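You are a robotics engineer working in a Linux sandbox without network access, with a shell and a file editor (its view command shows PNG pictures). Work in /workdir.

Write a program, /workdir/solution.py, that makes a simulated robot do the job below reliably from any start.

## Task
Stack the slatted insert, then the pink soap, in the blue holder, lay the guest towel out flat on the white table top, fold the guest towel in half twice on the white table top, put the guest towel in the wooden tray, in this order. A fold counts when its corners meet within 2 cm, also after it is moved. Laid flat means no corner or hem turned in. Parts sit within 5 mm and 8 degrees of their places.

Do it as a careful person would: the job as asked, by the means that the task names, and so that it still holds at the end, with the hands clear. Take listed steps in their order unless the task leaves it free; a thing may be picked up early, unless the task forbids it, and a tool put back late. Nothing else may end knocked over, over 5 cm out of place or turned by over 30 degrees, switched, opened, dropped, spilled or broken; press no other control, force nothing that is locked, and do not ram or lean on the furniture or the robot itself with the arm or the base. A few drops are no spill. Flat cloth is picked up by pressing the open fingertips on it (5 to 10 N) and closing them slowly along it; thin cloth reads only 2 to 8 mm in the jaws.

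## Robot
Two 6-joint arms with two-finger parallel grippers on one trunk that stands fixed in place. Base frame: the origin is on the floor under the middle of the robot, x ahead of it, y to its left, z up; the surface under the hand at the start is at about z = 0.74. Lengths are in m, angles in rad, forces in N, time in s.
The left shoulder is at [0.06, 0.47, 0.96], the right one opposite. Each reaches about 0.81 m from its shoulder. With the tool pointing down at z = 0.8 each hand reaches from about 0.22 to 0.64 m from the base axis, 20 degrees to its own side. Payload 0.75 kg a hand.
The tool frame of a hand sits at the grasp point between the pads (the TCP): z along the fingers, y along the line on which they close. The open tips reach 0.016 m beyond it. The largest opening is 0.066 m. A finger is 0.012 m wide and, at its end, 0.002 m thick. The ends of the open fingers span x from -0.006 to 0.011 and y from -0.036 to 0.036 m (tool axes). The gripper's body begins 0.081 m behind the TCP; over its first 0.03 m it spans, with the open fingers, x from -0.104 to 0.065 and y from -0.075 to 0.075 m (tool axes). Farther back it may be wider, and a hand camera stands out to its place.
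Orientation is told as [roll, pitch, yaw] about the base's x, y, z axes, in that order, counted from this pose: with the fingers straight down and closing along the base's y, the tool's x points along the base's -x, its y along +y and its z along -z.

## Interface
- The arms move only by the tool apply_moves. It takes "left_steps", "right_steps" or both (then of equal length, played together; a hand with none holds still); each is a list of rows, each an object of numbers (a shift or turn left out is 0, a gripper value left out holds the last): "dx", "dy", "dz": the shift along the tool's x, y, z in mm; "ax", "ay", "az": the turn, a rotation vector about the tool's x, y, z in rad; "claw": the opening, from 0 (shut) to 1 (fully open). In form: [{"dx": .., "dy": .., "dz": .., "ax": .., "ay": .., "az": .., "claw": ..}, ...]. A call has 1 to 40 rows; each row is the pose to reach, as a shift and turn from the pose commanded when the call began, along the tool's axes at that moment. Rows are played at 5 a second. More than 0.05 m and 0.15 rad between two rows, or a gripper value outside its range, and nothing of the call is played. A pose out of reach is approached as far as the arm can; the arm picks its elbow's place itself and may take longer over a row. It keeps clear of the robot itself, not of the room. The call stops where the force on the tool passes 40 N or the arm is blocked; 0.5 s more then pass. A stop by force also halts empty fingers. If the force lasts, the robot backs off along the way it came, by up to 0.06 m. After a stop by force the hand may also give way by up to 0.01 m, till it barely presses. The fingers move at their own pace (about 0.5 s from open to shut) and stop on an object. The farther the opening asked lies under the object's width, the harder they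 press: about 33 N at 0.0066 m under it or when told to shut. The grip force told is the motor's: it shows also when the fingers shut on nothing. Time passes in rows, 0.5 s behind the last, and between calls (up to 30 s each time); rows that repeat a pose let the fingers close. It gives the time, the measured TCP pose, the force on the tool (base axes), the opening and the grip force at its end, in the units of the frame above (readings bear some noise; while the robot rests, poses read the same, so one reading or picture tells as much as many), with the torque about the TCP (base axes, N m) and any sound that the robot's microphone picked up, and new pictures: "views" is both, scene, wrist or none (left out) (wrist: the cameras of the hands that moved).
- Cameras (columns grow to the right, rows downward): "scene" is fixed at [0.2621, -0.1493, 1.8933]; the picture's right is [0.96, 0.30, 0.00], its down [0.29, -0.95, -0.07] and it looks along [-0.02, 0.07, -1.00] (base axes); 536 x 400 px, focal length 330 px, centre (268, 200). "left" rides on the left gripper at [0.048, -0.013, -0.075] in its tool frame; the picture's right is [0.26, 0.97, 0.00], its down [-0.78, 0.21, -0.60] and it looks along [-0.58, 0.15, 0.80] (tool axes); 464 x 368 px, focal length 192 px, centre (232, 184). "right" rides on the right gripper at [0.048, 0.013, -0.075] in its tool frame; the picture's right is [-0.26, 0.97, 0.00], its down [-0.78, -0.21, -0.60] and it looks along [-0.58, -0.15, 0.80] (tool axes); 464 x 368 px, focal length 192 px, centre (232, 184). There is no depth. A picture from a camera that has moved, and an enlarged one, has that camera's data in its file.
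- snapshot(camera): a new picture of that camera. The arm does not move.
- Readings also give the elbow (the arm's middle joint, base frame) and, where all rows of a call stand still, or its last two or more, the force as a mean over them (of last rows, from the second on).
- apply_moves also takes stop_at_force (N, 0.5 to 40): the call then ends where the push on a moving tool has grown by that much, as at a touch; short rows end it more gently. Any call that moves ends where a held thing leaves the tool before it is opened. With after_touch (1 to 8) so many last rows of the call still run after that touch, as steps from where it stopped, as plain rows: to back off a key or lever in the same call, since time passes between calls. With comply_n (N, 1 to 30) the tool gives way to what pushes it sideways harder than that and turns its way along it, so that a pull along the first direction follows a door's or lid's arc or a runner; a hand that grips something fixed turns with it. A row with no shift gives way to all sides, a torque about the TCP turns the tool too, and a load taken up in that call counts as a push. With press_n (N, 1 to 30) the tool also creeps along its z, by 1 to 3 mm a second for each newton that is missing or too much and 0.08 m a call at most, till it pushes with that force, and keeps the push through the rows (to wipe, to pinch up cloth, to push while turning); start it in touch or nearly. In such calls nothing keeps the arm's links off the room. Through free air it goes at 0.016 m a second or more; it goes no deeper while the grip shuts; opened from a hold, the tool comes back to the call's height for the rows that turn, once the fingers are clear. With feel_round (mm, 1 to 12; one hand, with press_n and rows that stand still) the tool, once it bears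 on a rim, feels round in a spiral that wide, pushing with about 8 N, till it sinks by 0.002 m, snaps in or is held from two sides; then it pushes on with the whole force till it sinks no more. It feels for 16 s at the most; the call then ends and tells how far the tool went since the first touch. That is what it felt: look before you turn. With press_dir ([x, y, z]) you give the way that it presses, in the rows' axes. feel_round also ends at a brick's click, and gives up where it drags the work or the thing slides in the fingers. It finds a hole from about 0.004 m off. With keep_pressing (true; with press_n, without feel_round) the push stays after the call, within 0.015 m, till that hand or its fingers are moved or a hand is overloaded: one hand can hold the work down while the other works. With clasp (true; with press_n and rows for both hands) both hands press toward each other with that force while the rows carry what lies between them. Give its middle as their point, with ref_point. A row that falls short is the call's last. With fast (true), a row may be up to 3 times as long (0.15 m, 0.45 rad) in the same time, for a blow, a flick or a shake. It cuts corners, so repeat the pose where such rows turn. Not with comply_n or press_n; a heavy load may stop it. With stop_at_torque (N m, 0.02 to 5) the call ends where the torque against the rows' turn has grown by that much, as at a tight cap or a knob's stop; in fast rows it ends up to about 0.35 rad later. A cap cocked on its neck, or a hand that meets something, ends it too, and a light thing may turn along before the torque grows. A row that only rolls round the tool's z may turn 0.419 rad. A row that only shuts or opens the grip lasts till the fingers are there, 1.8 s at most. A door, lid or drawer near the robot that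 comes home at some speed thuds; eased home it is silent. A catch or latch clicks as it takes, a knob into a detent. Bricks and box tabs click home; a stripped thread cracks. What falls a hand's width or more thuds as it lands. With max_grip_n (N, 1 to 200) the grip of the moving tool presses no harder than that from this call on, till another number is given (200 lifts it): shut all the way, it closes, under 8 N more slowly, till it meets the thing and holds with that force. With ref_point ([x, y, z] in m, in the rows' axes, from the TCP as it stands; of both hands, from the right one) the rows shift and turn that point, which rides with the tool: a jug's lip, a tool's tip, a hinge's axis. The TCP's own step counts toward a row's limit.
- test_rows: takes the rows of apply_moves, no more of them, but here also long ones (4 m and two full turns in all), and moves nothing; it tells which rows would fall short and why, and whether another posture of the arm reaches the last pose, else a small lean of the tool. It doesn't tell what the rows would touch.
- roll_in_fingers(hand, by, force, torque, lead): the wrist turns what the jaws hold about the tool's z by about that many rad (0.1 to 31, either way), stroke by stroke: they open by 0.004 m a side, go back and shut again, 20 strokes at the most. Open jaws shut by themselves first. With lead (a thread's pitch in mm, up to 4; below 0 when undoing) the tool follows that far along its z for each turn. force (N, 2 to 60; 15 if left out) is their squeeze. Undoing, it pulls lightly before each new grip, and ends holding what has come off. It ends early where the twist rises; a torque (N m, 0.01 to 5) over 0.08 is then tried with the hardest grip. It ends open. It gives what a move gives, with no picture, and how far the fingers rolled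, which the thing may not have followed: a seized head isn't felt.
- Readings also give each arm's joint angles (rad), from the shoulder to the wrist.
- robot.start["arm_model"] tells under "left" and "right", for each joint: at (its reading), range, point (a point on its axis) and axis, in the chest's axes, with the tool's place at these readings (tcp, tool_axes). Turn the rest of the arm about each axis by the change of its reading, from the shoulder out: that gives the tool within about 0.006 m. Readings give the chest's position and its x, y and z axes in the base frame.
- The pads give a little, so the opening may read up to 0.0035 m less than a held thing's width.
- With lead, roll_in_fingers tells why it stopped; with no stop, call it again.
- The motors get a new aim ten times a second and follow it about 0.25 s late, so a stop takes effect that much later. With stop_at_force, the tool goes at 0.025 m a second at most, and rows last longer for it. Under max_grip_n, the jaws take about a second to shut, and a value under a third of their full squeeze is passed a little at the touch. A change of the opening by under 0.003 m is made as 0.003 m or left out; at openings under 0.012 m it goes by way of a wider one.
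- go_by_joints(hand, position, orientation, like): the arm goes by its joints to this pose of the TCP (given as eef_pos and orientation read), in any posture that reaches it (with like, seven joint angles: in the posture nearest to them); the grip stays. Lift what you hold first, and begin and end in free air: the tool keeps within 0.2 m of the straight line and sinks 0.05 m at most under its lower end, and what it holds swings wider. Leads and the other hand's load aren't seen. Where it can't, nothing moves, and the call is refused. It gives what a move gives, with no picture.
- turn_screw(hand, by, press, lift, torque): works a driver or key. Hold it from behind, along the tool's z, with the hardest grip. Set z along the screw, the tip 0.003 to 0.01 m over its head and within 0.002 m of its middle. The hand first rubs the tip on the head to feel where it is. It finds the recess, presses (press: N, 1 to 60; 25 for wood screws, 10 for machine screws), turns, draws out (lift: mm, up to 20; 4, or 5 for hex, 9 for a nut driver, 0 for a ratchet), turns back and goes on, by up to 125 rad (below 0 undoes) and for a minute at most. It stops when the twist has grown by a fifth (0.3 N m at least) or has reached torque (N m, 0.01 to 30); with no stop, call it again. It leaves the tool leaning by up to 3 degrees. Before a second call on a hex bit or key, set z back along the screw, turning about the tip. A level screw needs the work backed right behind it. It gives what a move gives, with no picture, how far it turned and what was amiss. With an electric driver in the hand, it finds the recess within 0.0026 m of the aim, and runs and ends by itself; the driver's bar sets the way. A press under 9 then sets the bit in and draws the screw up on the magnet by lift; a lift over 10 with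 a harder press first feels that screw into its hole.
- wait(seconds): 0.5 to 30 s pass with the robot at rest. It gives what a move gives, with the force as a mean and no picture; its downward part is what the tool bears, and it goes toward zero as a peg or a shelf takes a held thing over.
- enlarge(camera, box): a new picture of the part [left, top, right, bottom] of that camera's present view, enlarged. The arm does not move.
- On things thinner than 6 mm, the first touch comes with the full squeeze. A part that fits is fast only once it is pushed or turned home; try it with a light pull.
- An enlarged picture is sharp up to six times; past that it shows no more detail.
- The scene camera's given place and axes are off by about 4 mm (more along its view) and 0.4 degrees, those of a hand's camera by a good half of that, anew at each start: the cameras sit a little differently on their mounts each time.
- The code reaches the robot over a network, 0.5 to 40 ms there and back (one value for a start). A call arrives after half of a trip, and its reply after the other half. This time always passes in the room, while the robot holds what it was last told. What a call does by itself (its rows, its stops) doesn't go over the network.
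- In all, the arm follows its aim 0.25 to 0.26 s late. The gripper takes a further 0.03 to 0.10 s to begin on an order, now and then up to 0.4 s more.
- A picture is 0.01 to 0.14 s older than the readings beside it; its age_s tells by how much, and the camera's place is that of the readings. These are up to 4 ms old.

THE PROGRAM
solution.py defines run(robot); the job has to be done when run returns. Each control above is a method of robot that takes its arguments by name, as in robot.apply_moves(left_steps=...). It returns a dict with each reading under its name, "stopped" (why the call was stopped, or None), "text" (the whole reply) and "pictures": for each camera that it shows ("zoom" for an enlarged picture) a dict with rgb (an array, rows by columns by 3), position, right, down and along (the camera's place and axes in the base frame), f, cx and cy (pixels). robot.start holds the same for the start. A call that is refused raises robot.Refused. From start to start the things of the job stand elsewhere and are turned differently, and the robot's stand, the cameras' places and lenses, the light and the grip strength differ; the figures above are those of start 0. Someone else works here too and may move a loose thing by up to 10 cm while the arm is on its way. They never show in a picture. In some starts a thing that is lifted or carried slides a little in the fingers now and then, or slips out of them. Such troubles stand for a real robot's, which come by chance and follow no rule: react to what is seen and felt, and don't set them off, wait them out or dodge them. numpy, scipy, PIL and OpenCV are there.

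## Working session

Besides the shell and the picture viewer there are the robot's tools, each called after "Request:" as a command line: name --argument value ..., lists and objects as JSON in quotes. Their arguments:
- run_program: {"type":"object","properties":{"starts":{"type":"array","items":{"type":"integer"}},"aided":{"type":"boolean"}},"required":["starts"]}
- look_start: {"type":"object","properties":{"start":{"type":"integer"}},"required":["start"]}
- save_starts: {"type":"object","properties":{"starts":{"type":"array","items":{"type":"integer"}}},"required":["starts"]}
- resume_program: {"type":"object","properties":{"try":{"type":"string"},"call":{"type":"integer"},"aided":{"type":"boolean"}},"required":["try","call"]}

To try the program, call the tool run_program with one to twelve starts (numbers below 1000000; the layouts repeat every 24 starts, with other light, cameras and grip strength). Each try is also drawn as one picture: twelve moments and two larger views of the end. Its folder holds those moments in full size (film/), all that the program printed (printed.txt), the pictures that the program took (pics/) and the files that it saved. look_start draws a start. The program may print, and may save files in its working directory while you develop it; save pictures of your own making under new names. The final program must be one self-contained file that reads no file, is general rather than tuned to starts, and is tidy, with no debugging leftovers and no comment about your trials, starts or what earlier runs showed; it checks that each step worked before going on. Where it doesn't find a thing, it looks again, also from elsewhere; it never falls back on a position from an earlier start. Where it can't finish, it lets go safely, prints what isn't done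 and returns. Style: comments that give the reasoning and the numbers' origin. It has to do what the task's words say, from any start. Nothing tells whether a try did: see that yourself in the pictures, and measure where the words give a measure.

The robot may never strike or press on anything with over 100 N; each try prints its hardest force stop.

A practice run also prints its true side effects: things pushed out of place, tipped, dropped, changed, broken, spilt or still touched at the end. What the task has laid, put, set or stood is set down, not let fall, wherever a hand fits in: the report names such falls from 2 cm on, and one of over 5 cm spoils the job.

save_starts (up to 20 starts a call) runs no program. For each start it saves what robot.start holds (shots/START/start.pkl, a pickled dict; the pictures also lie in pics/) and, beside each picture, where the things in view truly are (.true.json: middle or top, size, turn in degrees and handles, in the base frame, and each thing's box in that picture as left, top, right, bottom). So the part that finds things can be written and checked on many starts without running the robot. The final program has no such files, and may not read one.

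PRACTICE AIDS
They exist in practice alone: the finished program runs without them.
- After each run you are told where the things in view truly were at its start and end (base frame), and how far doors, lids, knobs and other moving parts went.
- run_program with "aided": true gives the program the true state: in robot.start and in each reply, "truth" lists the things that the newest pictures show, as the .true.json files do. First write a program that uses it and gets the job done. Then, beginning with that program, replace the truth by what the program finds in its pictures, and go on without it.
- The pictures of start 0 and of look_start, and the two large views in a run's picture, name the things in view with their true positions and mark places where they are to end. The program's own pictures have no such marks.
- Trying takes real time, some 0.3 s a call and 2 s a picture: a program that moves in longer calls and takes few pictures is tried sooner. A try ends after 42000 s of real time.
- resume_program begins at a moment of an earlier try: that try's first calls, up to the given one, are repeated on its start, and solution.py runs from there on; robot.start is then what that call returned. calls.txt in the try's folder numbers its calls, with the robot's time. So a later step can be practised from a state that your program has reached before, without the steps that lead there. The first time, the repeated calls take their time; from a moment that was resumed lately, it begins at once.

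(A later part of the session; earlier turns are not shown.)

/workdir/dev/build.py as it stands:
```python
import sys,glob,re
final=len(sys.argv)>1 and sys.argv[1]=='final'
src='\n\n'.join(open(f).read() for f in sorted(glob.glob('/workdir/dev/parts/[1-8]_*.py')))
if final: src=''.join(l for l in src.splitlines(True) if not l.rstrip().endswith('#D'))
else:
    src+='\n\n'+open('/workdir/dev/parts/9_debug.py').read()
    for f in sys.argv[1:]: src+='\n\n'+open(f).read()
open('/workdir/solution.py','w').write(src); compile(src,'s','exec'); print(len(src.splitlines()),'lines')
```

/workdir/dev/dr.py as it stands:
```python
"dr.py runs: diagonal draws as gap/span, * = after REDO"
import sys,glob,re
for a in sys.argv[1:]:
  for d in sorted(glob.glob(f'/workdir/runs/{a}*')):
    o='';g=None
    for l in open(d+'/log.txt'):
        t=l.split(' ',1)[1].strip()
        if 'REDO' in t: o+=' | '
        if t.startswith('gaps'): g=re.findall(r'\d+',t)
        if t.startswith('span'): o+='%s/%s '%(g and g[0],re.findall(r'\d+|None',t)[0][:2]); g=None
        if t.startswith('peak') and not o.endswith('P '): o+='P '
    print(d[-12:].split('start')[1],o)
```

```bash
cd /workdir; cat dev/parts/5_towel.py | tail -n +421; cat dev/parts/6_main.py dev/parts/9_debug.py
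```

```text
    def shove(self, hand, cloth, goal):
        """Slides and turns the folded towel under 3 N from the open fingertips; its layers cling together and keep their places."""
        arms, spot = self.arms, self.spot_of(cloth)
        turn = wrap(goal[2] - spot[2])
        yaw = azimuth(hand, spot) - turn / 2
        self.approach(cloth, {hand: pose(spot, TABLE_Z + 0.02, yaw)}, OPEN)
        arms.move({hand: pose(spot, TABLE_Z + 0.028, yaw)}, step=0.006)
        arms.bear([hand], 3.0)
        arms.move({hand: pose(goal, arms.aim[hand][2], yaw + turn)}, step=0.008, force=3.0)
        self.facing = goal[2]
        arms.move({hand: shifted(arms.aim[hand], dz=0.05)}, step=0.015)

    def spot_of(self, cloth):
        """The folded towel's middle, and its heading towards the end where the four corners are to meet."""
        spot = bounding_box(cloth.outline)[0]
        return np.r_[spot[:2], self.facing + wrap(spot[2] - self.facing, np.pi)]

    def free_corner(self, cloth):
        """Where the four corners of the twice folded towel are to meet, and its axes."""
        spot, (_, length, width) = self.spot_of(cloth), bounding_box(cloth.outline)
        axes = np.array([along(spot[2]), across(spot[2])])
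        return spot[:2] + np.array([length, width]) / 2 @ axes, axes

    def approve(self, cloth):
        """Measures the four corners, from low pictures taken on an arc round them, and starts over
        unless they meet now and will still meet after the shift that the way to the tray brings."""
        arms, spot, (corner, axes), sights = self.arms, self.spot_of(cloth), self.free_corner(cloth), []
        arc = [pose(corner - along(yaw) * 0.25, TABLE_Z + 0.009, yaw, along(yaw) * lean) for yaw, lean in np.linspace((-1.2, 0.3), (-0.55, 0.15), 4)]
        home = np.array([0.395, self.lane, 0.0])
        if abs(spot[2]) > 0.25 or spot[0] < 0.375 or dist(spot, home) > (0.015 if dist(arc[0], self.stack) < 0.125 else 0.08):
            self.shove(LEFT if spot[1] > 0 else RIGHT, cloth, home)
            return
        arms.move({LEFT: at_height(arc[0], 0.87)}, gap=OPEN)
        for p in arc:
            arms.move({LEFT: p}, step=0.015)
            self.eyes.view(LEFT)
            view = self.eyes.view(LEFT, corner, 0.045)
            sights.append(prongs(view, corner))
            with open('low.pkl', 'ab') as o: _pk.dump((_S['n'], view.origin, view.axes, view.white, corner, spot[2], corners()), o)  #D
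        found = triangulated(sights)
        if found is not None:  # else a corner lies so far in that the others hide it
            self.expected = found @ axes.T + CARRY_SHIFTS
            self.approved = spread_of(found) < MEETING and spread_of(self.expected) < MEETING - 0.001
            # Most of a miss of the upper half is chance, so only a quarter of it is made up for.
            ahead, left = (self.expected[2:] - self.expected[:2]).mean(0) / 4
            self.half_length = np.clip(self.half_length + ahead / 2, 0.187, 0.199)
            self.leftward = np.clip(self.leftward - left, -0.012, 0.012)
        log('NOTE', 'M?' if found is None else 'M%d/%d' % (mm(spread_of(found)), mm(spread_of(self.expected))))  #D
        log('  aims', mm([self.half_length, self.leftward]))  #D
        if 'rng' in _S: self.approved = anyway(self)  #D
        if not self.approved:
            arms.park()
            self.start_over(cloth)

    def spread_in_tray(self, cloth):
        """How far the corners lie apart in the tray, whose rim hides them from the side. A picture from right above shows
        those that stick out; the others are placed against the foremost one as they were measured on the table."""
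        corner, axes = self.free_corner(cloth)
        yaw, z = azimuth(RIGHT, corner) + 2.4, TABLE_Z + 0.013  # with the camera on the far side of the fingers
        self.arms.move({RIGHT: pose(corner + along(yaw) * 0.024, 0.845, yaw, along(yaw) * -0.25)}, gap=OPEN)
        self.eyes.view(RIGHT)
        view = self.eyes.view(RIGHT, corner, 0.06)
        with open('top.pkl', 'ab') as o: _pk.dump((_S['n'], view.origin, view.axes, view.white, corner, axes, corners(), self.expected), o)  #D
        outlines = [resampled(anticlockwise(view.ground(contour, z)), 0.0002) for contour in view.contours('towel')[:1]]
        found = np.array([tip.xy for outline in outlines for tip in tips(outline, 2.35) if dist(tip.xy, corner) < 0.04])
        if not len(found):
            raise Setback('the corners do not show')
        placed = [c - c[np.argmax(c @ [1, 0.25])] for c in (found @ axes.T, self.expected)]
        log('  top', mm(placed[0]), mm(placed[1])); log('NOTE', 'T%d' % mm(spread_of(np.vstack(placed))))  #D
        return spread_of(np.vstack(placed))

    def start_over(self, cloth):
        """Gives up folds that do not count. A pinch at a corner would lift all layers as they are, so the
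        towel is taken by the face of its top layer, some centimetres inside the free corner."""
        spot, ahead = self.spot_of(cloth), 0.06 if self.folds == 2 else -0.14
        self.folds, self.approved = 0, False
        log('NOTE', 'REDO')  #D
        if 'rng' in _S: _S['pinch'] = [(.035, 4.), (.045, 3.), (.028, 6.)][_S['rng'].integers(3)]; log('NOTE', 'p%.3f/%d' % _S['pinch'])  #D
        self.spread(cloth, spot[:2] + along(spot[2]) * ahead + across(spot[2]) * 0.025)

    def nip(self, cloth, crease, way):
        """Works the lower finger under the two creases and brings the upper one down on them.
        Where it has not got under both, it goes deeper."""
        arms, gap = self.arms, 0.05

        def at(depth, z, opening=gap):
            return nipping_pose(crease + along(way) * depth, z, way, opening)

        before = at(-0.02, TABLE_Z + 0.005)
        arms.move({RIGHT: pose(before, 0.92, before[3], before[4:] / 3)})
        self.approach(cloth, {RIGHT: before}, gap)
        arms.move({RIGHT: shifted(before, dz=0.025)}, step=0.015)
        arms.move({RIGHT: before}, step=0.006)
        arms.settle(RIGHT)
        arms.bear([RIGHT], 0.5)
        table = TABLE_Z + 0.005 + arms.aim[RIGHT][2] - before[2]
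        for depth in NIP_DEPTHS:
            arms.creep(RIGHT, at(depth, table), gap)
            for opening in (0.038, 0.026, 0.016):  # by stages, so that the lower tip stays where it is
                arms.move({RIGHT: at(depth, table + 0.001, opening)}, step=0.003, gap=opening)
            arms.jaws([RIGHT], 0.0)
            log('  nip', '%.1f' % (arms.gap(RIGHT) * 1000))  #D
            if arms.gap(RIGHT) > 0.0075:  # one crease reads 5 mm, both read 9 to 11
                return
        raise Setback('the jaws did not take all layers')

    def carry(self, cloth):
        """Draws the towel by its creased long side low over the tray's rim; lifted clear, it would sag and bunch."""
        arms, (spot, _, width) = self.arms, bounding_box(cloth.outline)
        end, ahead = self.spot_of(cloth)[2], 0.015  # the open end drags more, so the grip is that much nearer to it
        self.approved = False  # a nip that fails may shift the layers
        self.nip(cloth, spot[:2] - across(end) * width / 2 + along(end) * ahead, end + np.pi / 2)
        arms.move({RIGHT: at_height(arms.aim[RIGHT], 0.81)}, step=0.015)
        self.tray = self.eyes.survey('scene', ['tray']).get('tray', self.tray)  # it may have been moved meanwhile
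        axis = wrap(self.tray[2], np.pi)

        def over_tray(leftward, z, lean):
            return pose(self.tray[:2] + along(axis) * ahead + across(axis) * leftward, z, axis, across(axis) * lean)

        # The slanting jaws bite 17 mm deeper into the top layer than into the bottom one, whose slack the rim
        # would wipe out to the free edge. Turning the hand upright bends the layers so as to take that slack up.
        arms.move({RIGHT: [over_tray(0.14, 0.81, 0.18), over_tray(0.09, 0.81, WOUND)]}, step=0.013)
        log('  nip', '%.1f/%.2f' % (arms.gap(RIGHT) * 1000, arms.where(RIGHT)[5]))  #D
        if arms.gap(RIGHT) < 0.0055:
            raise Setback('the towel has slipped')
        arms.move({RIGHT: [over_tray(-0.03, 0.81, WOUND), over_tray(-0.053, 0.775, 0.7)]}, step=0.012)
        arms.jaws([RIGHT], 0.03)
        arms.move({RIGHT: [over_tray(-0.08, 0.80, 0.7), over_tray(-0.10, 0.88, 0.4)]}, step=0.015)

    def step(self):
        """Takes the next step that the towel's look calls for. True once it is seen to lie folded in the tray."""
        cloth = self.eyes.find_cloth(TABLE_Z + LAYER * (1 + self.folds))
        flat = lies_flat(cloth)
        rel(self.folds)  #D
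        if self.folds and not lies_folded(cloth, self.folds):
            self.start_over(cloth)
            return False
        if self.folds == 2:
            return self.stow(cloth)
        poses = flat and self.far_corners(cloth)
        spot, goal = self.spot_of(cloth), np.array([0.485, self.lane, 0.0])
        if self.folds == 1 and -0.012 < spot[0] - goal[0] and np.all(abs(spot - goal) < [0.04, 0.025, 0.12]):
            self.fold_across(cloth)
        elif self.folds == 1:
            self.wheel(cloth, goal)
        elif poses:
            self.fold_lengthwise(cloth, poses)
        else:
            self.spread(cloth)
        return False

    def stow(self, cloth):
        self.find_tray()
        spot, axis = self.spot_of(cloth), wrap(self.tray[2], np.pi)
        extent = abs((cloth.outline - self.tray[:2]) @ np.array([along(axis), across(axis)]).T).max(0)
        log('  extent', mm(extent), mm(wrap(spot[2] - axis, np.pi)))  #D
        if np.all(extent < np.array(SHAPES['tray'][:2]) / 2 - 0.006):  # inside its 6 mm walls
            if self.spread_in_tray(cloth) < MEETING:
                return True
            self.start_over(cloth)
            return False
        # Both hands reach the start of the carry, and the flat-lying gripper, 15 cm long, fits between towel and tray.
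        start = np.r_[0.40, max(0.04, self.tray[1] + (0.34 + (0.40 - self.tray[0]) * np.sin(axis)) / np.cos(axis)), axis / 2]
        beside = (spot - self.tray)[:2] @ across(axis)
        if abs(beside) < 0.07:
            self.shove(RIGHT, cloth, np.r_[self.tray[:2], axis])
        elif not self.approved:
            self.approve(cloth)
        elif abs(wrap(spot[2] - start[2])) > 0.3 or spot[1] > start[1] + 0.03 or beside < 0.31:
            self.shove(LEFT if spot[1] > 0 else RIGHT, cloth, start)
        else:
            self.carry(cloth)
        return False
# ------------------------------------------------------------------ the job

def persist(arms, step, tries):
    """Repeats a step till it sees its work done."""
    for _ in range(tries):
        try:
            if step():
                return True
        except (Setback, arms.robot.Refused) as setback:
            log('SETBACK', setback)  #D
            arms.let_go()
    return False


def work(arms):
    """Does the stages in their order, and gives the names of those that are not done."""
    eyes = Eyes(arms)
    towel = Towel(arms, eyes)
    stack = Stack(arms, eyes, towel)
    _S.update(arms=arms, objs=[eyes, towel, stack])  #D
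    stages = [('the insert in the holder', lambda: stack.seat('insert'), 20),
              ('the soap on the insert', lambda: stack.seat('soap'), 20),
              ('sighting the tray', towel.sight_tray, 4),
              ('the towel laid out, folded twice and in the tray', towel.step, 130)]
    undone = [name for name, *_ in dropwhile(lambda stage: persist(arms, *stage[1:]), stages)]
    report()  #D
    if not undone and not persist(arms, lambda: stack.seat('soap', 0.004) and stack.bring_home(), 15):  # the push may shift it
        undone.append('the soap still in its place')
    report()  #D
    return undone if persist(arms, stack.bring_home, 4) else undone + ['the holder back where it stood']


def run(robot):
    robot = spy(robot)  #D
    arms = Arms(robot)
    try:
        undone = work(arms)
    except (Setback, robot.Refused) as setback:
        undone = [f'the job ({setback})']
    arms.let_go()
    print('Not done: ' + '; '.join(undone) if undone else 'Done.')
import pickle as _pk
np.set_printoptions(precision=3, suppress=True, linewidth=200)
_T, _S = {}, {'t': 0, 'n': 0}
_N = {'holder': 'soap holder', 'insert': 'slatted insert', 'soap': 'guest soap', 'tray': 'wooden tray'}
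def mm(v): return (np.asarray(v) * 1000).round().astype(int).tolist()
def log(*a):
    with open('log.txt', 'a') as f: print('%d/%.0f' % (_S['n'], _S['t']), *[round(float(x), 3) if isinstance(x, float) else x for x in a], file=f)
class spy:
    def __init__(s, r): s.r = r; s.start = r.start; s.Refused = r.Refused
    def __getattr__(s, k):
        def f(**a):
            z = getattr(s.r, k)(**a); _S['n'] += 1; _S['t'] = z.get('time_s', _S['t']); _T.update({t['name']: t for t in z.get('truth') or []})
            for c, p in (z.get('pictures') or {}).items():
                q = {k: v for k, v in p.items() if k != 'rgb'}; q['png'] = cv2.imencode('.jpg', np.asarray(p['rgb'])[..., ::-1], [1, 95])[1]; q['truth'] = z.get('truth')
                with open('pics.pkl', 'ab') as o: _pk.dump((_S['n'], a.get('camera', c), c == 'zoom', q), o)
            a_ = _S.get('arms')
            if a_ and k == 'snapshot':
                with open('state.pkl', 'ab') as o: _pk.dump((_S['n'], {k: v for k, v in vars(a_).items() if k not in ('robot', 'reply')}, [{k: v for k, v in vars(x).items() if k not in ('robot', 'arms', 'eyes', 'towel', 'whole', 'grid')} for x in _S.get('objs', [])]), o)
            return z
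        return f
def true(n):
    t = _T.get(_N[n]); return None if t is None else np.r_[t['centre'][:2], np.radians(t['yaw']) + (np.pi / 2 if n == 'tray' else 0)]
def check(camera, best):
    log('survey', camera, *['%s %s %.2f%s' % (n[0], mm(s), sc, '' if true(n) is None else ' e%s' % mm(np.r_[s[:2] - true(n)[:2], wrap(s[2] - true(n)[2], np.pi)])) for n, (s, sc) in best.items()])
def report():
    if true('holder') is not None:
        print('t%.0f' % _S['t'], *['%s %s z%.3f' % (n, mm(mismatch(true(n), true('holder'))), _T[_N[n]]['centre'][2]) for n in ('insert', 'soap') if true(n) is not None])
def check_cloth(c):
    t = _T.get('guest towel')
    if c: log('cloth', area(c.outline) / TOWEL_LENGTH / TOWEL_WIDTH, mm(bounding_box(c.outline)[0]), mm(bounding_box(c.outline)[1:]), *([] if t is None else ['TRUE', t.get('lies_open'), mm(t['own_corners'])]))
def revive(robot, run=None, call=None):
    robot = spy(robot); arms = Arms(robot); p = Arms.park; Arms.park = lambda *a, **k: None
    eyes = Eyes(arms); Arms.park = p; towel = Towel.__new__(Towel); towel.arms, towel.eyes = arms, eyes; stack = Stack(arms, eyes, towel)
    if run:
        with open(f'/workdir/runs/{run}/state.pkl', 'rb') as f:
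            while True:
                n, a, objs = _pk.load(f)
                if n in (call - 1, call): break
        vars(arms).update(a)
        for x, o in zip((eyes, towel, stack), objs): vars(x).update(o)
        _S['n'] += call
    _S.update(arms=arms, objs=[eyes, towel, stack]); return arms, eyes, towel, stack
def corners(): return np.array(_T['guest towel']['own_corners']) if 'guest towel' in _T else np.zeros(1)
def variant(V):
    import os
    f = '/workdir/dev/counter'; n = int(open(f).read()) if os.path.exists(f) else 0
    open(f, 'w').write(str(n + 1)); return V[n % len(V)]
def rel(tag=''):
    c = corners()
    if c.ndim < 2 or tag == 0 or (tag == 1 and np.ptp(c[:, 0]) > .2): return
    if tag == 1:
        c = np.c_[c, _S.get('z', c[:, 2])][np.argsort(c[:, 1])]; r, l = (p[np.argsort(p[:, 3])][:, :3] for p in (c[:2], c[2:])); log('  FOLD1 right', mm(r[1] - r[0]), 'left', mm(l[1] - l[0])); return
    c = c[np.argsort(c[:, 2])]
    log('  REL', tag, mm(c[0]), mm(c[1:] - c[0]), 'max', mm(max(dist(a, b) for a, b in combinations(c, 2))))
def peek(eyes, h, tag):
    eyes.view(h); eyes.view('scene', eyes.arms.aim[h], .2); log('  peek', tag, mm(eyes.arms.where(h)), mm(eyes.arms.where(h) - eyes.arms.aim[h]), mm(corners()))
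def which(robot, points):
    h = next((t for t in robot.start.get('truth') or [] if t['name'] == 'white table top'), None); t = robot.start['time_s']
    def when(p): return next(float(re.findall(r'[\d.]+', l)[1]) for l in open(f'/workdir/runs/{p[0]}/calls.txt') if re.findall(r'\d+', l)[:1] == [str(p[1])])
    import re
    return min(points, key=lambda p: abs(when(p) - t))
def widths(c):
    s, l, w = bounding_box(c.outline); d = (c.outline - s[:2]) @ np.array([along(s[2] % np.pi), across(s[2] % np.pi)]).T
    log('  widths', mm([np.ptp(d[abs(d[:, 0] - k * (l / 2 - .022)) < .006, 1]) for k in (-1, -.8, -.4, 0, .4, .8, 1)]), mm(l))
```

```bash
cd /workdir; python3 dev/build.py dev/x30.py; tail -25 solution.py
```

```text
1659 lines
    log('  widths', mm([np.ptp(d[abs(d[:, 0] - k * (l / 2 - .022)) < .006, 1]) for k in (-1, -.8, -.4, 0, .4, .8, 1)]), mm(l))


import os, time as _time
class Cap(BaseException): pass
_run, _approve, _log, _tray = run, Towel.approve, log, Towel.spread_in_tray
def log(*a):
    _log(*a)
    if _time.time() - _S['t0'] > 2400 or _S['t'] > 1400: raise Cap
def anyway(self):
    global NIP_DEPTHS, WOUND
    if self.expected is None: self.expected = np.zeros((4, 2))
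    if spread_of(corners()) > .025: return False
    NIP_DEPTHS, WOUND = [((.014, .022, .03), -.55), ((.022, .03), -.3), ((.019, .026), -.55)][_S['rng'].integers(3)]
    log('NOTE', 'c%d/%.2f' % (mm(NIP_DEPTHS[0]), WOUND)); return True
def slot():
    for k in range(99):
        with suppress(FileExistsError): os.mkdir(f'/workdir/dev/slots/{k}'); return k
def run(robot):
    k = int(os.getcwd().split('start')[-1]) if 'start' in os.getcwd() else slot()
    _S.update(rng=np.random.default_rng(k), t0=_time.time())
    Towel.spread_in_tray = lambda s, c: _tray(s, c) + 1
    try: _run(robot)
    except Cap: print('cap')
T0 = 1799152598 + 60
```

Request:
run_program --starts '[193,194,195,196,197,198,199,200,201,202,203,204]' --aided true

```text
start 193: the program ran to its end; ended at 964 s after 698 calls; force stops 0; side effects: none; picture: runs/313_start193/film.png
truly, at the start (base frame, m): soap holder middle [0.607, 0.377, 0.748], turned -10.0 degrees; slatted insert middle [0.487, 0.048, 0.748], turned 59.0 degrees; guest soap middle [0.547, 0.273, 0.753], turned -18.0 degrees; guest towel middle [0.348, 0.312, 0.758], its own corners [[0.358, 0.41, 0.743], [0.3, 0.293, 0.743], [0.268, 0.207, 0.756], [0.443, 0.414, 0.743]], 34% lying open; white table top top [0.57, 0.03, 0.74], turned -90.0 degrees; towel tray top [0.477, -0.329, 0.746], turned -116.0 degrees
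truly, at the end (base frame, m): soap holder middle [0.606, 0.376, 0.748], turned -10.0 degrees; slatted insert middle [0.606, 0.374, 0.754], turned -11.0 degrees; guest soap middle [0.605, 0.375, 0.776], turned -10.0 degrees; guest towel middle [0.393, 0.05, 0.743], its own corners [[0.257, 0.249, 0.748], [0.259, -0.148, 0.749], [0.534, -0.146, 0.746], [0.533, 0.247, 0.744]], 100% lying open; white table top top [0.57, 0.03, 0.74], turned -90.0 degrees; towel tray top [0.477, -0.329, 0.746], turned -116.0 degrees; wooden tray middle [0.477, -0.329, 0.751], turned -116.0 degrees
cap

start 194: the program ran to its end; ended at 1058 s after 772 calls; force stops 0; side effects: guest towel is still touched; picture: runs/313_start194/film.png
truly, at the start (base frame, m): soap holder middle [0.513, -0.071, 0.748], turned -22.0 degrees; slatted insert middle [0.435, 0.377, 0.748], turned 62.0 degrees; guest soap middle [0.695, 0.188, 0.753], turned 84.0 degrees; guest towel middle [0.274, 0.198, 0.761], its own corners [[0.251, 0.295, 0.743], [0.238, 0.162, 0.743], [0.233, 0.136, 0.788], [0.341, 0.312, 0.743]], 26% lying open; white table top top [0.52, -0.12, 0.74], turned -90.0 degrees; towel tray top [0.482, -0.442, 0.746], turned -84.0 degrees
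truly, at the end (base frame, m): soap holder middle [0.578, 0.324, 0.748], turned -43.0 degrees; slatted insert middle [0.577, 0.324, 0.754], turned 136.0 degrees; guest soap middle [0.578, 0.325, 0.776], turned 137.0 degrees; guest towel middle [0.484, 0.006, 0.746], its own corners [[0.278, 0.051, 0.743], [0.672, 0.088, 0.743], [0.674, 0.091, 0.752], [0.284, 0.056, 0.747]], 51% lying open; white table top top [0.52, -0.12, 0.74], turned -90.0 degrees; towel tray top [0.482, -0.442, 0.746], turned -84.0 degrees; wooden tray middle [0.482, -0.442, 0.751], turned -84.0 degrees
cap

start 195: the program ran to its end; ended at 1104 s after 757 calls; force stops 0; side effects: none; picture: runs/313_start195/film.png
truly, at the start (base frame, m): soap holder middle [0.629, 0.221, 0.748], turned -28.0 degrees; slatted insert middle [0.513, 0.506, 0.748], turned 166.0 degrees; guest soap middle [0.664, 0.379, 0.753], turned 119.0 degrees; guest towel middle [0.306, 0.349, 0.761], its own corners [[0.305, 0.44, 0.743], [0.262, 0.318, 0.743], [0.317, 0.212, 0.743], [0.381, 0.451, 0.743]], 28% lying open; white table top top [0.57, 0.03, 0.74], turned -90.0 degrees; towel tray top [0.564, -0.248, 0.746], turned -107.0 degrees; wooden tray middle [0.564, -0.248, 0.751], turned -107.0 degrees
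truly, at the end (base frame, m): soap holder middle [0.576, 0.424, 0.748], turned -29.0 degrees; slatted insert middle [0.576, 0.423, 0.754], turned 151.0 degrees; guest soap middle [0.574, 0.425, 0.776], turned 151.0 degrees; guest towel middle [0.378, 0.119, 0.744], its own corners [[0.463, 0.315, 0.743], [0.513, -0.075, 0.743], [0.248, -0.077, 0.757], [0.234, 0.307, 0.749]], 97% lying open; white table top top [0.57, 0.03, 0.74], turned -90.0 degrees; towel tray top [0.571, -0.244, 0.746], turned -107.0 degrees
cap

start 196: the program ran to its end; ended at 1145 s after 798 calls; force stops 0; side effects: guest towel is still touched; picture: runs/313_start196/film.png
truly, at the start (base frame, m): soap holder middle [0.519, 0.141, 0.748], turned -73.0 degrees; slatted insert middle [0.708, 0.279, 0.748], turned 140.0 degrees; guest soap middle [0.55, 0.005, 0.753], turned -128.0 degrees; guest towel middle [0.363, 0.311, 0.759], its own corners [[0.376, 0.399, 0.743], [0.316, 0.287, 0.743], [0.306, 0.182, 0.758], [0.45, 0.414, 0.743]], 29% lying open; white table top top [0.57, -0.07, 0.74], turned -90.0 degrees; towel tray top [0.48, -0.438, 0.746], turned -86.0 degrees
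truly, at the end (base frame, m): soap holder middle [0.588, 0.338, 0.748], turned -63.0 degrees; slatted insert middle [0.586, 0.338, 0.754], turned 116.0 degrees; guest soap middle [0.588, 0.336, 0.776], turned -63.0 degrees; guest towel middle [0.425, -0.002, 0.746], its own corners [[0.292, 0.184, 0.764], [0.312, -0.2, 0.761], [0.57, -0.185, 0.743], [0.554, 0.193, 0.743]], 91% lying open; white table top top [0.57, -0.07, 0.74], turned -90.0 degrees; towel tray top [0.48, -0.438, 0.746], turned -86.0 degrees; wooden tray middle [0.48, -0.438, 0.751], turned -86.0 degrees
cap

start 197: the program ran to its end; ended at 1103 s after 737 calls; force stops 0; side effects: none; picture: runs/313_start197/film.png
truly, at the start (base frame, m): soap holder middle [0.702, 0.304, 0.748], turned 30.0 degrees; slatted insert middle [0.549, 0.301, 0.748], turned -95.0 degrees; guest soap middle [0.593, 0.037, 0.753], turned -121.0 degrees; guest towel middle [0.312, 0.338, 0.758], its own corners [[0.318, 0.448, 0.743], [0.258, 0.33, 0.743], [0.284, 0.201, 0.743], [0.409, 0.437, 0.744]], 38% lying open; white table top top [0.52, -0.02, 0.74], turned -90.0 degrees; towel tray top [0.496, -0.392, 0.746], turned -65.0 degrees; wooden tray middle [0.496, -0.392, 0.751], turned -65.0 degrees
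truly, at the end (base frame, m): soap holder middle [0.615, 0.394, 0.748], turned 20.0 degrees; slatted insert middle [0.616, 0.393, 0.754], turned -160.0 degrees; guest soap middle [0.614, 0.392, 0.776], turned -159.0 degrees; guest towel middle [0.397, 0.0, 0.744], its own corners [[0.259, -0.195, 0.743], [0.255, 0.192, 0.745], [0.513, 0.189, 0.767], [0.535, -0.196, 0.744]], 96% lying open; white table top top [0.52, -0.02, 0.74], turned -90.0 degrees; towel tray top [0.496, -0.392, 0.746], turned -65.0 degrees
cap

start 198: the program ran to its end; ended at 1143 s after 805 calls; force stops 0; side effects: guest towel is still touched; picture: runs/313_start198/film.png
truly, at the start (base frame, m): soap holder middle [0.526, 0.171, 0.748], turned 62.0 degrees; slatted insert middle [0.624, 0.336, 0.748], turned 39.0 degrees; guest soap middle [0.545, -0.054, 0.753], turned -126.0 degrees; guest towel middle [0.297, 0.215, 0.758], its own corners [[0.284, 0.311, 0.743], [0.249, 0.185, 0.743], [0.359, 0.044, 0.743], [0.371, 0.322, 0.743]], 34% lying open; white table top top [0.52, -0.12, 0.74], turned -90.0 degrees; towel tray top [0.433, -0.378, 0.746], turned -89.0 degrees; wooden tray middle [0.433, -0.378, 0.751], turned -89.0 degrees
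truly, at the end (base frame, m): soap holder middle [0.575, 0.429, 0.748], turned 40.0 degrees; slatted insert middle [0.577, 0.432, 0.754], turned 41.0 degrees; guest soap middle [0.575, 0.432, 0.776], turned -139.0 degrees; guest towel middle [0.381, 0.356, 0.767], its own corners [[0.283, 0.274, 0.743], [0.368, 0.447, 0.762], [0.366, 0.474, 0.743], [0.434, 0.418, 0.743]], 23% lying open; white table top top [0.52, -0.12, 0.74], turned -90.0 degrees; towel tray top [0.433, -0.378, 0.746], turned -89.0 degrees
cap

start 199: the program ran to its end; ended at 1293 s after 927 calls; force stops 0; side effects: none; picture: runs/313_start199/film.png
truly, at the start (base frame, m): soap holder middle [0.51, 0.126, 0.748], turned -113.0 degrees; slatted insert middle [0.615, 0.162, 0.748], turned -1.0 degrees; guest soap middle [0.469, 0.008, 0.753], turned 121.0 degrees; guest towel middle [0.325, 0.185, 0.759], its own corners [[0.309, 0.287, 0.743], [0.281, 0.156, 0.743], [0.277, 0.086, 0.769], [0.388, 0.304, 0.743]], 32% lying open; white table top top [0.52, -0.12, 0.74], turned -90.0 degrees; towel tray top [0.466, -0.482, 0.746], turned -93.0 degrees
truly, at the end (base frame, m): soap holder middle [0.58, 0.362, 0.748], turned -130.0 degrees; slatted insert middle [0.579, 0.364, 0.754], turned 50.0 degrees; guest soap middle [0.581, 0.363, 0.776], turned 49.0 degrees; guest towel middle [0.372, -0.008, 0.746], its own corners [[0.444, -0.201, 0.753], [0.436, 0.18, 0.749], [0.432, 0.194, 0.743], [0.437, -0.205, 0.743]], 53% lying open; white table top top [0.52, -0.12, 0.74], turned -90.0 degrees; towel tray top [0.466, -0.482, 0.746], turned -93.0 degrees
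cap

start 200: the program ran to its end; ended at 1145 s after 795 calls; force stops 0; side effects: guest towel is still touched; picture: runs/313_start200/film.png
truly, at the start (base frame, m): soap holder middle [0.545, 0.161, 0.748], turned -109.0 degrees; slatted insert middle [0.562, 0.308, 0.748], turned -36.0 degrees; guest soap middle [0.656, -0.129, 0.753], turned 147.0 degrees; guest towel middle [0.327, 0.184, 0.76], its own corners [[0.331, 0.287, 0.743], [0.28, 0.162, 0.743], [0.264, 0.058, 0.757], [0.417, 0.287, 0.743]], 29% lying open; white table top top [0.57, -0.17, 0.74], turned -90.0 degrees; towel tray top [0.561, -0.392, 0.746], turned -102.0 degrees
truly, at the end (base frame, m): soap holder middle [0.572, 0.384, 0.748], turned -129.0 degrees; slatted insert middle [0.572, 0.386, 0.754], turned 53.0 degrees; guest soap middle [0.571, 0.385, 0.776], turned -129.0 degrees; guest towel middle [0.559, -0.402, 0.758], its own corners [[0.67, -0.365, 0.756], [0.665, -0.359, 0.76], [0.656, -0.356, 0.766], [0.66, -0.344, 0.75]], 27% lying open; white table top top [0.57, -0.17, 0.74], turned -90.0 degrees; towel tray top [0.561, -0.392, 0.746], turned -102.0 degrees; wooden tray middle [0.561, -0.392, 0.751], turned -102.0 degrees
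cap

start 201: the program ran to its end; ended at 402 s after 297 calls; force stops 0; side effects: none; picture: runs/313_start201/film.png
truly, at the start (base frame, m): soap holder middle [0.679, 0.233, 0.748], turned 64.0 degrees; slatted insert middle [0.6, 0.363, 0.748], turned 54.0 degrees; guest soap middle [0.387, 0.231, 0.753], turned 150.0 degrees; guest towel middle [0.35, 0.427, 0.762], its own corners [[0.361, 0.525, 0.743], [0.303, 0.405, 0.743], [0.282, 0.377, 0.763], [0.445, 0.513, 0.743]], 26% lying open; white table top top [0.52, 0.08, 0.74], turned -90.0 degrees; towel tray top [0.44, -0.329, 0.746], turned -110.0 degrees; wooden tray middle [0.44, -0.329, 0.751], turned -110.0 degrees
truly, at the end (base frame, m): soap holder middle [0.675, 0.237, 0.748], turned 62.0 degrees; slatted insert middle [0.678, 0.239, 0.754], turned 62.0 degrees; guest soap middle [0.677, 0.238, 0.776], turned 63.0 degrees; guest towel middle [0.351, 0.427, 0.762], its own corners [[0.361, 0.525, 0.743], [0.303, 0.405, 0.743], [0.282, 0.376, 0.762], [0.445, 0.513, 0.743]], 26% lying open; white table top top [0.52, 0.08, 0.74], turned -90.0 degrees; towel tray top [0.44, -0.329, 0.746], turned -110.0 degrees
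t366 insert [4, 17] z0.754 soap [1, 0] z0.776
t366 insert [4, 17] z0.754 soap [1, 0] z0.776
Not done: sighting the tray; the towel laid out, folded twice and in the tray

start 202: the program ran to its end; ended at 1026 s after 680 calls; force stops 0; side effects: none; picture: runs/313_start202/film.png
truly, at the start (base frame, m): soap holder middle [0.489, 0.285, 0.748], turned -95.0 degrees; slatted insert middle [0.632, 0.187, 0.748], turned -7.0 degrees; guest soap middle [0.435, -0.005, 0.753], turned 109.0 degrees; guest towel middle [0.308, 0.351, 0.761], its own corners [[0.324, 0.444, 0.743], [0.26, 0.33, 0.743], [0.316, 0.203, 0.743], [0.397, 0.438, 0.743]], 28% lying open; white table top top [0.52, -0.02, 0.74], turned -90.0 degrees; towel tray top [0.397, -0.25, 0.746], turned -64.0 degrees; wooden tray middle [0.397, -0.25, 0.751], turned -64.0 degrees
truly, at the end (base frame, m): soap holder middle [0.572, 0.541, 0.748], turned -116.0 degrees; slatted insert middle [0.574, 0.541, 0.754], turned 64.0 degrees; guest soap middle [0.57, 0.542, 0.776], turned 63.0 degrees; guest towel middle [0.465, 0.138, 0.749], its own corners [[0.341, 0.237, 0.748], [0.531, -0.097, 0.752], [0.427, 0.051, 0.743], [0.537, 0.367, 0.748]], 53% lying open; white table top top [0.52, -0.02, 0.74], turned -90.0 degrees; towel tray top [0.398, -0.251, 0.746], turned -64.0 degrees; wooden tray middle [0.398, -0.251, 0.751], turned -64.0 degrees
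cap

start 203: the program ran to its end; ended at 1100 s after 726 calls; force stops 0; side effects: guest towel is still touched; picture: runs/313_start203/film.png
truly, at the start (base frame, m): soap holder middle [0.538, 0.247, 0.748], turned 157.0 degrees; slatted insert middle [0.515, 0.117, 0.748], turned -148.0 degrees; guest soap middle [0.501, -0.022, 0.753], turned -138.0 degrees; guest towel middle [0.282, 0.222, 0.76], its own corners [[0.294, 0.313, 0.743], [0.23, 0.199, 0.743], [0.308, 0.1, 0.743], [0.389, 0.308, 0.743]], 31% lying open; white table top top [0.52, -0.12, 0.74], turned -90.0 degrees; towel tray top [0.44, -0.353, 0.746], turned -70.0 degrees; wooden tray middle [0.44, -0.353, 0.751], turned -70.0 degrees
truly, at the end (base frame, m): soap holder middle [0.59, 0.401, 0.748], turned 136.0 degrees; guest soap middle [0.591, 0.4, 0.776], turned 136.0 degrees; guest towel middle [0.372, 0.013, 0.747], its own corners [[0.495, 0.209, 0.763], [0.503, -0.183, 0.759], [0.238, -0.179, 0.749], [0.23, 0.207, 0.744]], 93% lying open; white table top top [0.52, -0.12, 0.74], turned -90.0 degrees; wooden tray middle [0.44, -0.353, 0.751], turned -70.0 degrees
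cap

start 204: the program ran to its end; ended at 1064 s after 746 calls; force stops 0; side effects: none; picture: runs/313_start204/film.png
truly, at the start (base frame, m): soap holder middle [0.527, 0.11, 0.748], turned -58.0 degrees; slatted insert middle [0.572, 0.247, 0.748], turned 166.0 degrees; guest soap middle [0.523, -0.093, 0.753], turned -158.0 degrees; guest towel middle [0.3, 0.262, 0.76], its own corners [[0.297, 0.367, 0.743], [0.252, 0.241, 0.743], [0.24, 0.124, 0.757], [0.389, 0.367, 0.743]], 31% lying open; white table top top [0.52, -0.12, 0.74], turned -90.0 degrees; towel tray top [0.426, -0.446, 0.746], turned -77.0 degrees
truly, at the end (base frame, m): soap holder middle [0.576, 0.356, 0.748], turned -58.0 degrees; slatted insert middle [0.577, 0.358, 0.754], turned 121.0 degrees; guest soap middle [0.575, 0.356, 0.776], turned 122.0 degrees; guest towel middle [0.457, -0.003, 0.746], its own corners [[0.263, 0.051, 0.753], [0.656, 0.07, 0.751], [0.65, 0.068, 0.745], [0.254, 0.051, 0.746]], 52% lying open; white table top top [0.52, -0.12, 0.74], turned -90.0 degrees; towel tray top [0.426, -0.446, 0.746], turned -77.0 degrees
cap
```

```bash
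cd /workdir; python3 dev/sm.py 313; python3 dev/f2.py 313; python3 dev/dr.py 313; tail -40 runs/313_start201/log.txt
```

```text
* 313s193 698/964 si ci ci cs .D .D ..up10 .242:F1(9,4)(10,-11) .g43/78z782 .290:Q34 M? REDO p0.045/3 D .D 375:anch ..up10 .424:F1(16,2)(21,-12) .g43/90z779 .472:Q19 M? c14/-0.55 .492:Q19 .510:Q19 n10.9 n8.6/-0.45 .543:Q21 .563:Q22 T22 REDO p0.045/3 .D .D .. | cap
* 313s194 772/1058 sh ch ci ss cs .D .D ..up10 .270:F1(0,-2)(6,-13) .g27/110z791 298:!pinch did not take cloth ..g34/110z781 335:!pinch did not take cloth ..g27/99z782 372:!pinch did not take cloth ..g53/84z803 .428:Q11 M12/15 c19/-0.55 .447:Q11 n11.0 n7.6/-0.54 .482:Q17 .502:Q17 T17 REDO p0.035/4 .D .D ..635:!pinch did not take cloth .up10 668:anch .671:F1(3,-1)(13,-12) .g27/148z786 700:!pinch did not take cloth ..g8/84z773 737:!pinch did not take cloth 742:anch 743:anch .. | cap
* 313s195 757/1104 sh ch ci 65:!row 6 (left hand): held thing left tool; com ci 78:!insert is not where it was ci ss cs .D ..up4 .273:F1(2,-1)(-2,-3) .g52/74z784 .320:Q21 M21/24 c14/-0.55 .340:Q21 .358:Q20 n4.1 n10.0 n8.1/-0.23 .400:Q25 .417:Q25 T28 REDO p0.035/4 431:!pinch did not take cloth ..D .D .D .D .D .D .D .D ..687:!pinch did not take cloth 693:anch .707:!pinch did not take cloth 713:anch .728:!pinch did not take cloth . | cap
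* 313s196 798/1145 ch si ci 70:!holder is not where it was sh ch ci ci ci ss cs .D D 312:anch ..up4 .377:F1(-2,-7)(15,-18) .g68/70z787 .431:Q8 M7/11 c19/-0.55 .450:Q8 n10.1 n9.1/-0.54 .486:Q13 REDO p0.045/3 .D .D .D .D .D 647:anch .663:!row 25 (right hand): held thing left tool; c .D .D .D .783:anch . | cap
* 313s197 737/1103 sh ch ci ss cs .D .D .D .D .D .D ......D ..494:anch .up10 .523:F1(-8,2)(10,-16) .g55/79z783 .569:Q30 M15/19 REDO p0.028/6 D .D .... | cap
* 313s198 805/1143 ch 21:!row 9 (left hand): held thing left tool; com ch 41:!jaws did not close on holder ch si ci 102:!row 6 (left hand): held thing left tool; com ci ci 149:!jaws did not close on insert ci 164:!row 4 (left hand): held thing left tool; com ss cs 203:!row 8 (left hand): held thing left tool; com cs .D ..up4 .349:F1(-4,-3)(8,-20) .g48/83z774 .397:Q20 M18/24 c19/-0.55 .416:Q20 n10.2 n7.7/-0.54 .449:Q25 .466:Q25 T25 REDO p0.028/6 479:!row 3 (right hand): held thing left tool; co ..D .D .D .D .up10 .646:F1(-7,-10)(7,-11) .g74/99z804 .696:Q15 M14/21 c19/-0.55 .715:Q15 n9.9 n8.6/-0.54 .751:Q21 .769:Q22 T27 REDO p0.035/4 . | cap
* 313s199 927/1293 ch si ci ci ci ci ci 163:!jaws did not close on insert ci 178:!jaws did not close on insert ci 199:!jaws did not close on insert ci ci ci ci ci ci ci ci ss cs .D .D .up4 .539:F1(-7,-6)(10,-15) .g68/117z790 .591:Q11 M11/17 c19/-0.55 .610:Q11 n13.0 n10.6/-0.54 .645:Q17 .665:Q14 T17 REDO p0.028/6 685:anch .D .D .up10 .790:F1(66,-32)(2,-13) .REDO p0.035/4 D .D ..up4 | cap
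* 313s200 795/1145 ci sh ch ci ci ci ci 154:!jaws did not close on insert ss cs cs .D .D .D ..370:!pinch did not take cloth ..up4 .426:F1(-7,-6)(8,-13) .g60/75z785 .473:Q11 M10/16 c22/-0.30 .492:Q11 n10.5 n8.7/-0.28 .527:Q20 REDO p0.035/4 .D .D .D .D .up10 .681:F1(-9,-11)(10,-11) .g75/126z788 .735:Q13 M14/17 c22/-0.30 .754:Q13 n9.9 n8.7/-0.28 .790:Q23 REDO p0.035/4 | cap
* 313s201 295/399 sh ch ci 64:!row 4 (left hand): held thing left tool; com sh ci ci 130:!jaws did not close on insert ci ci 168:!row 1 (left hand): held thing left tool; com cs cs cs 256:!tray is not where it was 264:!tray is not where it was 272:!tray is not where it was push | t366 insert [4,17] z0.754 soap [1,0] z0.776 Not done: sighting the tray; the towel laid out,folded twice and in the tray
* 313s202 680/1026 ch si ci ss cs .D .D .D .D 249:anch ...up4 .321:F1(8,-2)(17,-10) .g57/76z782 .372:Q15 M? c22/-0.30 .391:Q15 .407:Q15 n10.8 n8.7/-0.26 .440:Q18 .457:Q18 T20 REDO p0.045/3 .D .D .D .D .605:!row 3 (right hand): held thing left tool; co .628:!row 25 (right hand): held thing left tool; c .D | cap
* 313s203 726/1100 ch ci 44:!jaws did not close on insert ci ss ss cs .D .up4 .237:F1(-4,-7)(8,-14) .g67/93z780 .284:Q18 M18/21 c19/-0.55 .303:Q18 .319:Q16 n10.3 n8.0/-0.51 .353:Q18 .T21 REDO p0.028/6 .D .D .D .D .D .D .D .D .D .D .D .D .D .D . | cap
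* 313s204 746/1064 sh ch ci ci 93:!row 3 (left hand): held thing left tool; com ss ss cs .D .D .D ..up10 .357:F1(12,0)(17,-15) .g45/78z784 .410:Q19 M? c22/-0.30 .429:Q19 n9.9 n9.0/-0.29 .462:Q22 .481:Q21 T21 REDO p0.028/6 495:!row 3 (right hand): held thing left tool; co ..D .D .D ..up10 .672:F1(4,-7)(7,-11) .g36/75z790 701:!pinch did not take cloth ..g36/126z794 738:!pinch did not take cloth | cap
313s193:290 F1(9,4)(10,-11) g43/78 len190@-56 209x141 | 2,-11 14,-9 -18,2 Q34
313s193:472 F1(16,2)(21,-12) g43/90 len193@-66 204x139 | -2,-15 5,-9 -14,-10 Q19 | -2,-15 5,-9 -14,-10 Q19 | -1,-15 5,-9 -14,-10 Q19 n n | -4,-11 5,-5 -14,4 Q21 | -4,-12 5,-5 -16,2 Q22
313s194:428 F1(0,-2)(6,-13) g53/84 len193@-66 204x146 | -2,-1 8,1 -3,4 Q11 | -2,-1 8,1 -3,4 Q11 n n | -3,1 7,1 -9,9 Q17 | -3,0 5,2 -11,9 Q17
313s195:320 F1(2,-1)(-2,-3) g52/74 len195@-43 207x145 | -2,-2 10,2 -11,5 Q21 | -2,-2 10,2 -11,5 Q21 | -1,-2 10,2 -10,5 Q20 n n n | -1,11 11,1 -11,11 Q25 | -1,11 10,0 -12,10 Q25
313s196:431 F1(-2,-7)(15,-18) g68/70 len196@-47 198x142 | -6,2 -1,6 -7,2 Q8 | -6,2 -1,6 -7,2 Q8 n n | -7,11 2,2 -3,-1 Q13
313s197:569 F1(-8,2)(10,-16) g55/79 len193@-66 201x152 | 1,8 -6,-6 -17,-16 Q30
313s198:397 F1(-4,-3)(8,-20) g48/83 len192@-49 206x143 | -8,2 11,-2 1,2 Q20 | -8,2 11,-2 1,2 Q20 n n | -10,11 12,-3 1,5 Q25 | -9,12 11,-3 1,6 Q25
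313s198:696 F1(-7,-10)(7,-11) g74/99 len194@-65 199x143 | -8,5 -1,-8 -3,-6 Q15 | -8,5 -1,-8 -3,-6 Q15 n n | -10,14 1,-4 -2,3 Q21 | -10,14 1,-5 -3,2 Q22
313s199:591 F1(-7,-6)(10,-15) g68/117 len194@-59 205x141 | -6,5 4,2 -4,4 Q11 | -6,5 4,2 -4,4 Q11 n n | -9,9 6,3 -2,7 Q17 | -9,10 4,5 -6,9 Q14
313s200:473 F1(-7,-6)(8,-13) g60/75 len195@-41 201x140 | -7,8 0,4 -5,5 Q11 | -7,8 0,4 -5,5 Q11 n n | -8,18 2,3 -2,2 Q20
313s200:735 F1(-9,-11)(10,-11) g75/126 len194@-43 201x144 | -9,7 -7,4 -13,2 Q13 | -9,7 -7,4 -13,2 Q13 n n | -14,19 -6,6 -15,9 Q23

313s202:372 F1(8,-2)(17,-10) g57/76 len193@-67 208x144 | -5,-7 9,-2 -6,-5 Q15 | -5,-7 9,-2 -6,-5 Q15 | -5,-8 9,-3 -6,-5 Q15 n n | -6,-4 8,-2 -10,3 Q18 | -6,-5 7,-2 -11,3 Q18
313s203:284 F1(-4,-7)(8,-14) g67/93 len201@-42 210x143 | -7,4 3,4 -15,3 Q18 | -7,4 3,4 -15,3 Q18 | -6,4 2,5 -15,4 Q16 n n | -8,15 5,3 -11,11 Q18 | -8,15 5,5 -12,12 Q18
313s204:410 F1(12,0)(17,-15) g45/78 len192@-43 208x143 | -2,-14 9,1 -7,-6 Q19 | -2,-14 9,1 -7,-6 Q19 n n | -5,-12 9,2 -8,9 Q22 | -4,-12 8,2 -9,8 Q21
193 51/40 47/45 P  | 59/39 43/45 P  | 121/28 55/45 P 
194 49/40 23/47 P  | 129/39 57/46 P 
195 41/45 P  | 33/34 67/37 48/39 56/39 56/40 26/40 26/33 48/47 P 
196 26/47 0/46 P  | 39/34 23/41 47/41 23/43 26/45 P 44/38 44/42 16/45 P 
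197 74/41 39/42 42/41 36/41 101/36 34/46 P 29/45 P  | 29/42 32/46 P 
198 38/45 P  | 99/20 42/37 51/40 32/44 P  | 
199 59/41 32/45 P  | 58/33 23/45 P  | 45/38 38/47 P 
200 63/41 39/43 30/45 P  | 42/30 27/40 33/43 45/44 P  | 
201 
202 46/41 62/36 74/42 35/45 P  | 53/40 39/41 62/41 32/44 P 41/45 P 
203 34/44 P  | 42/27 27/43 32/42 38/41 42/43 25/40 67/42 27/43 38/41 40/34 78/29 95/38 27/42 27/45 P 
204 45/39 48/44 33/46 P  | 42/36 36/37 24/45 P 
181/240   sees holder [-3, -2, 5] 0.26
181/240   tie l True [3, 2, 0, -4, 3, 2] rest [0, 0] 24
183/245   sees soap [1, -1, -19] 0.94
183/245   tie l True [-2, 1, 4, 8, -3, -7] rest [0, 1] 95
189/252   gap 0.044 z 7 [2.7, -1.6, 0.2]
192/258   bare 0.0
199/263   held [1, 4, 6] 0.88
204/268   down [-1, 1, -2, 6, 2, 3] 0.044 [-0.2, 0.4, 1.7]
211/277 survey scene h [603, 602, 1122] 0.69 e[-1, 11, 5] i [605, 602, 1123] 0.53 e[-2, 9, 24] s [608, 609, 1136] 0.95 e[-1, 9, 1]
211/277 carry soap [0.608 0.609 1.136] [0.604 0.602 1.122]
213/283   sees soap [2, 2, -11] 0.99
213/283   tie l True [-2, -3, 3, 5, -4, 1] rest [0, 1] 99
218/290   gap 0.044 z 6 [2.2, 0.3, 0.3]
223/293   held [0, -2, 7] 0.91
227/297   down [-1, 1, 0, -3, -3, 0] 0.044 [-0.4, -0.3, 3.1]
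233/306 survey scene h [603, 602, 1121] 0.66 e[-1, 11, 4] i [606, 601, 1103] 0.55 e[-1, 8, 3] s [603, 605, 1123] 0.95 e[-1, 10, 6]
233/306 carry soap [0.603 0.605 1.123] [0.606 0.6   1.121]
235/312   sees soap [0, -1, 2] 1.1
235/312   tie l True [0, 0, 0, -1, 0, 0] rest [0, 1] 109
239/318   gap 0.044 z 1 [-4.1, -1.1, 2.8]
243/320   held [0, -1, -8] 0.9
245/323   down [-1, 1, 0, 5, 2, 3] 0.044 [0.7, -0.1, 3.4]
251/332 survey scene h [603, 602, 1122] 0.67 e[-1, 11, 5] i [605, 602, 1113] 0.51 e[-2, 9, 13] s [604, 601, 1119] 0.95 e[-1, 9, 2]
254/332 survey scene t [442, -320, -351] 0.98 e[2, 9, -2]
256/336   sees tray False 0.0
256/336 SETBACK the tray is not where it was
262/341 survey scene t [442, -320, -351] 0.98 e[2, 9, -2]
264/344   sees tray False 0.0
264/344 SETBACK the tray is not where it was
270/349 survey scene t [442, -320, -351] 0.98 e[2, 9, -2]
272/353   sees tray False 0.0
272/353 SETBACK the tray is not where it was
278/358 survey scene t [442, -320, -351] 0.98 e[2, 9, -2]
280/361   sees tray False 0.0
280/361 SETBACK the tray is not where it was
285/366 survey scene h [603, 602, 1123] 0.67 e[-1, 11, 6] i [605, 602, 1119] 0.50 e[-2, 9, 20] s [604, 601, 1119] 0.95 e[-1, 9, 2]
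285/366 push [0.603 0.602 1.123] [0.68  0.243 1.131] 0.471 [ 0.59   0.625  0.748 -1.074  0.143 -0.264] [ 0.667  0.267  0.748 -1.074  0.143 -0.264]
287/372   sees soap [0, -1, -5] 0.93
287/372   tie l True [-1, 1, 2, 3, 1, 1] rest [0, 1] 95
295/399 survey scene h [676, 246, 1096] 0.54 e[1, 9, 14] i [678, 248, 1079] 0.54 e[0, 9, -3] s [677, 247, 1092] 0.95 e[0, 9, -7]
```

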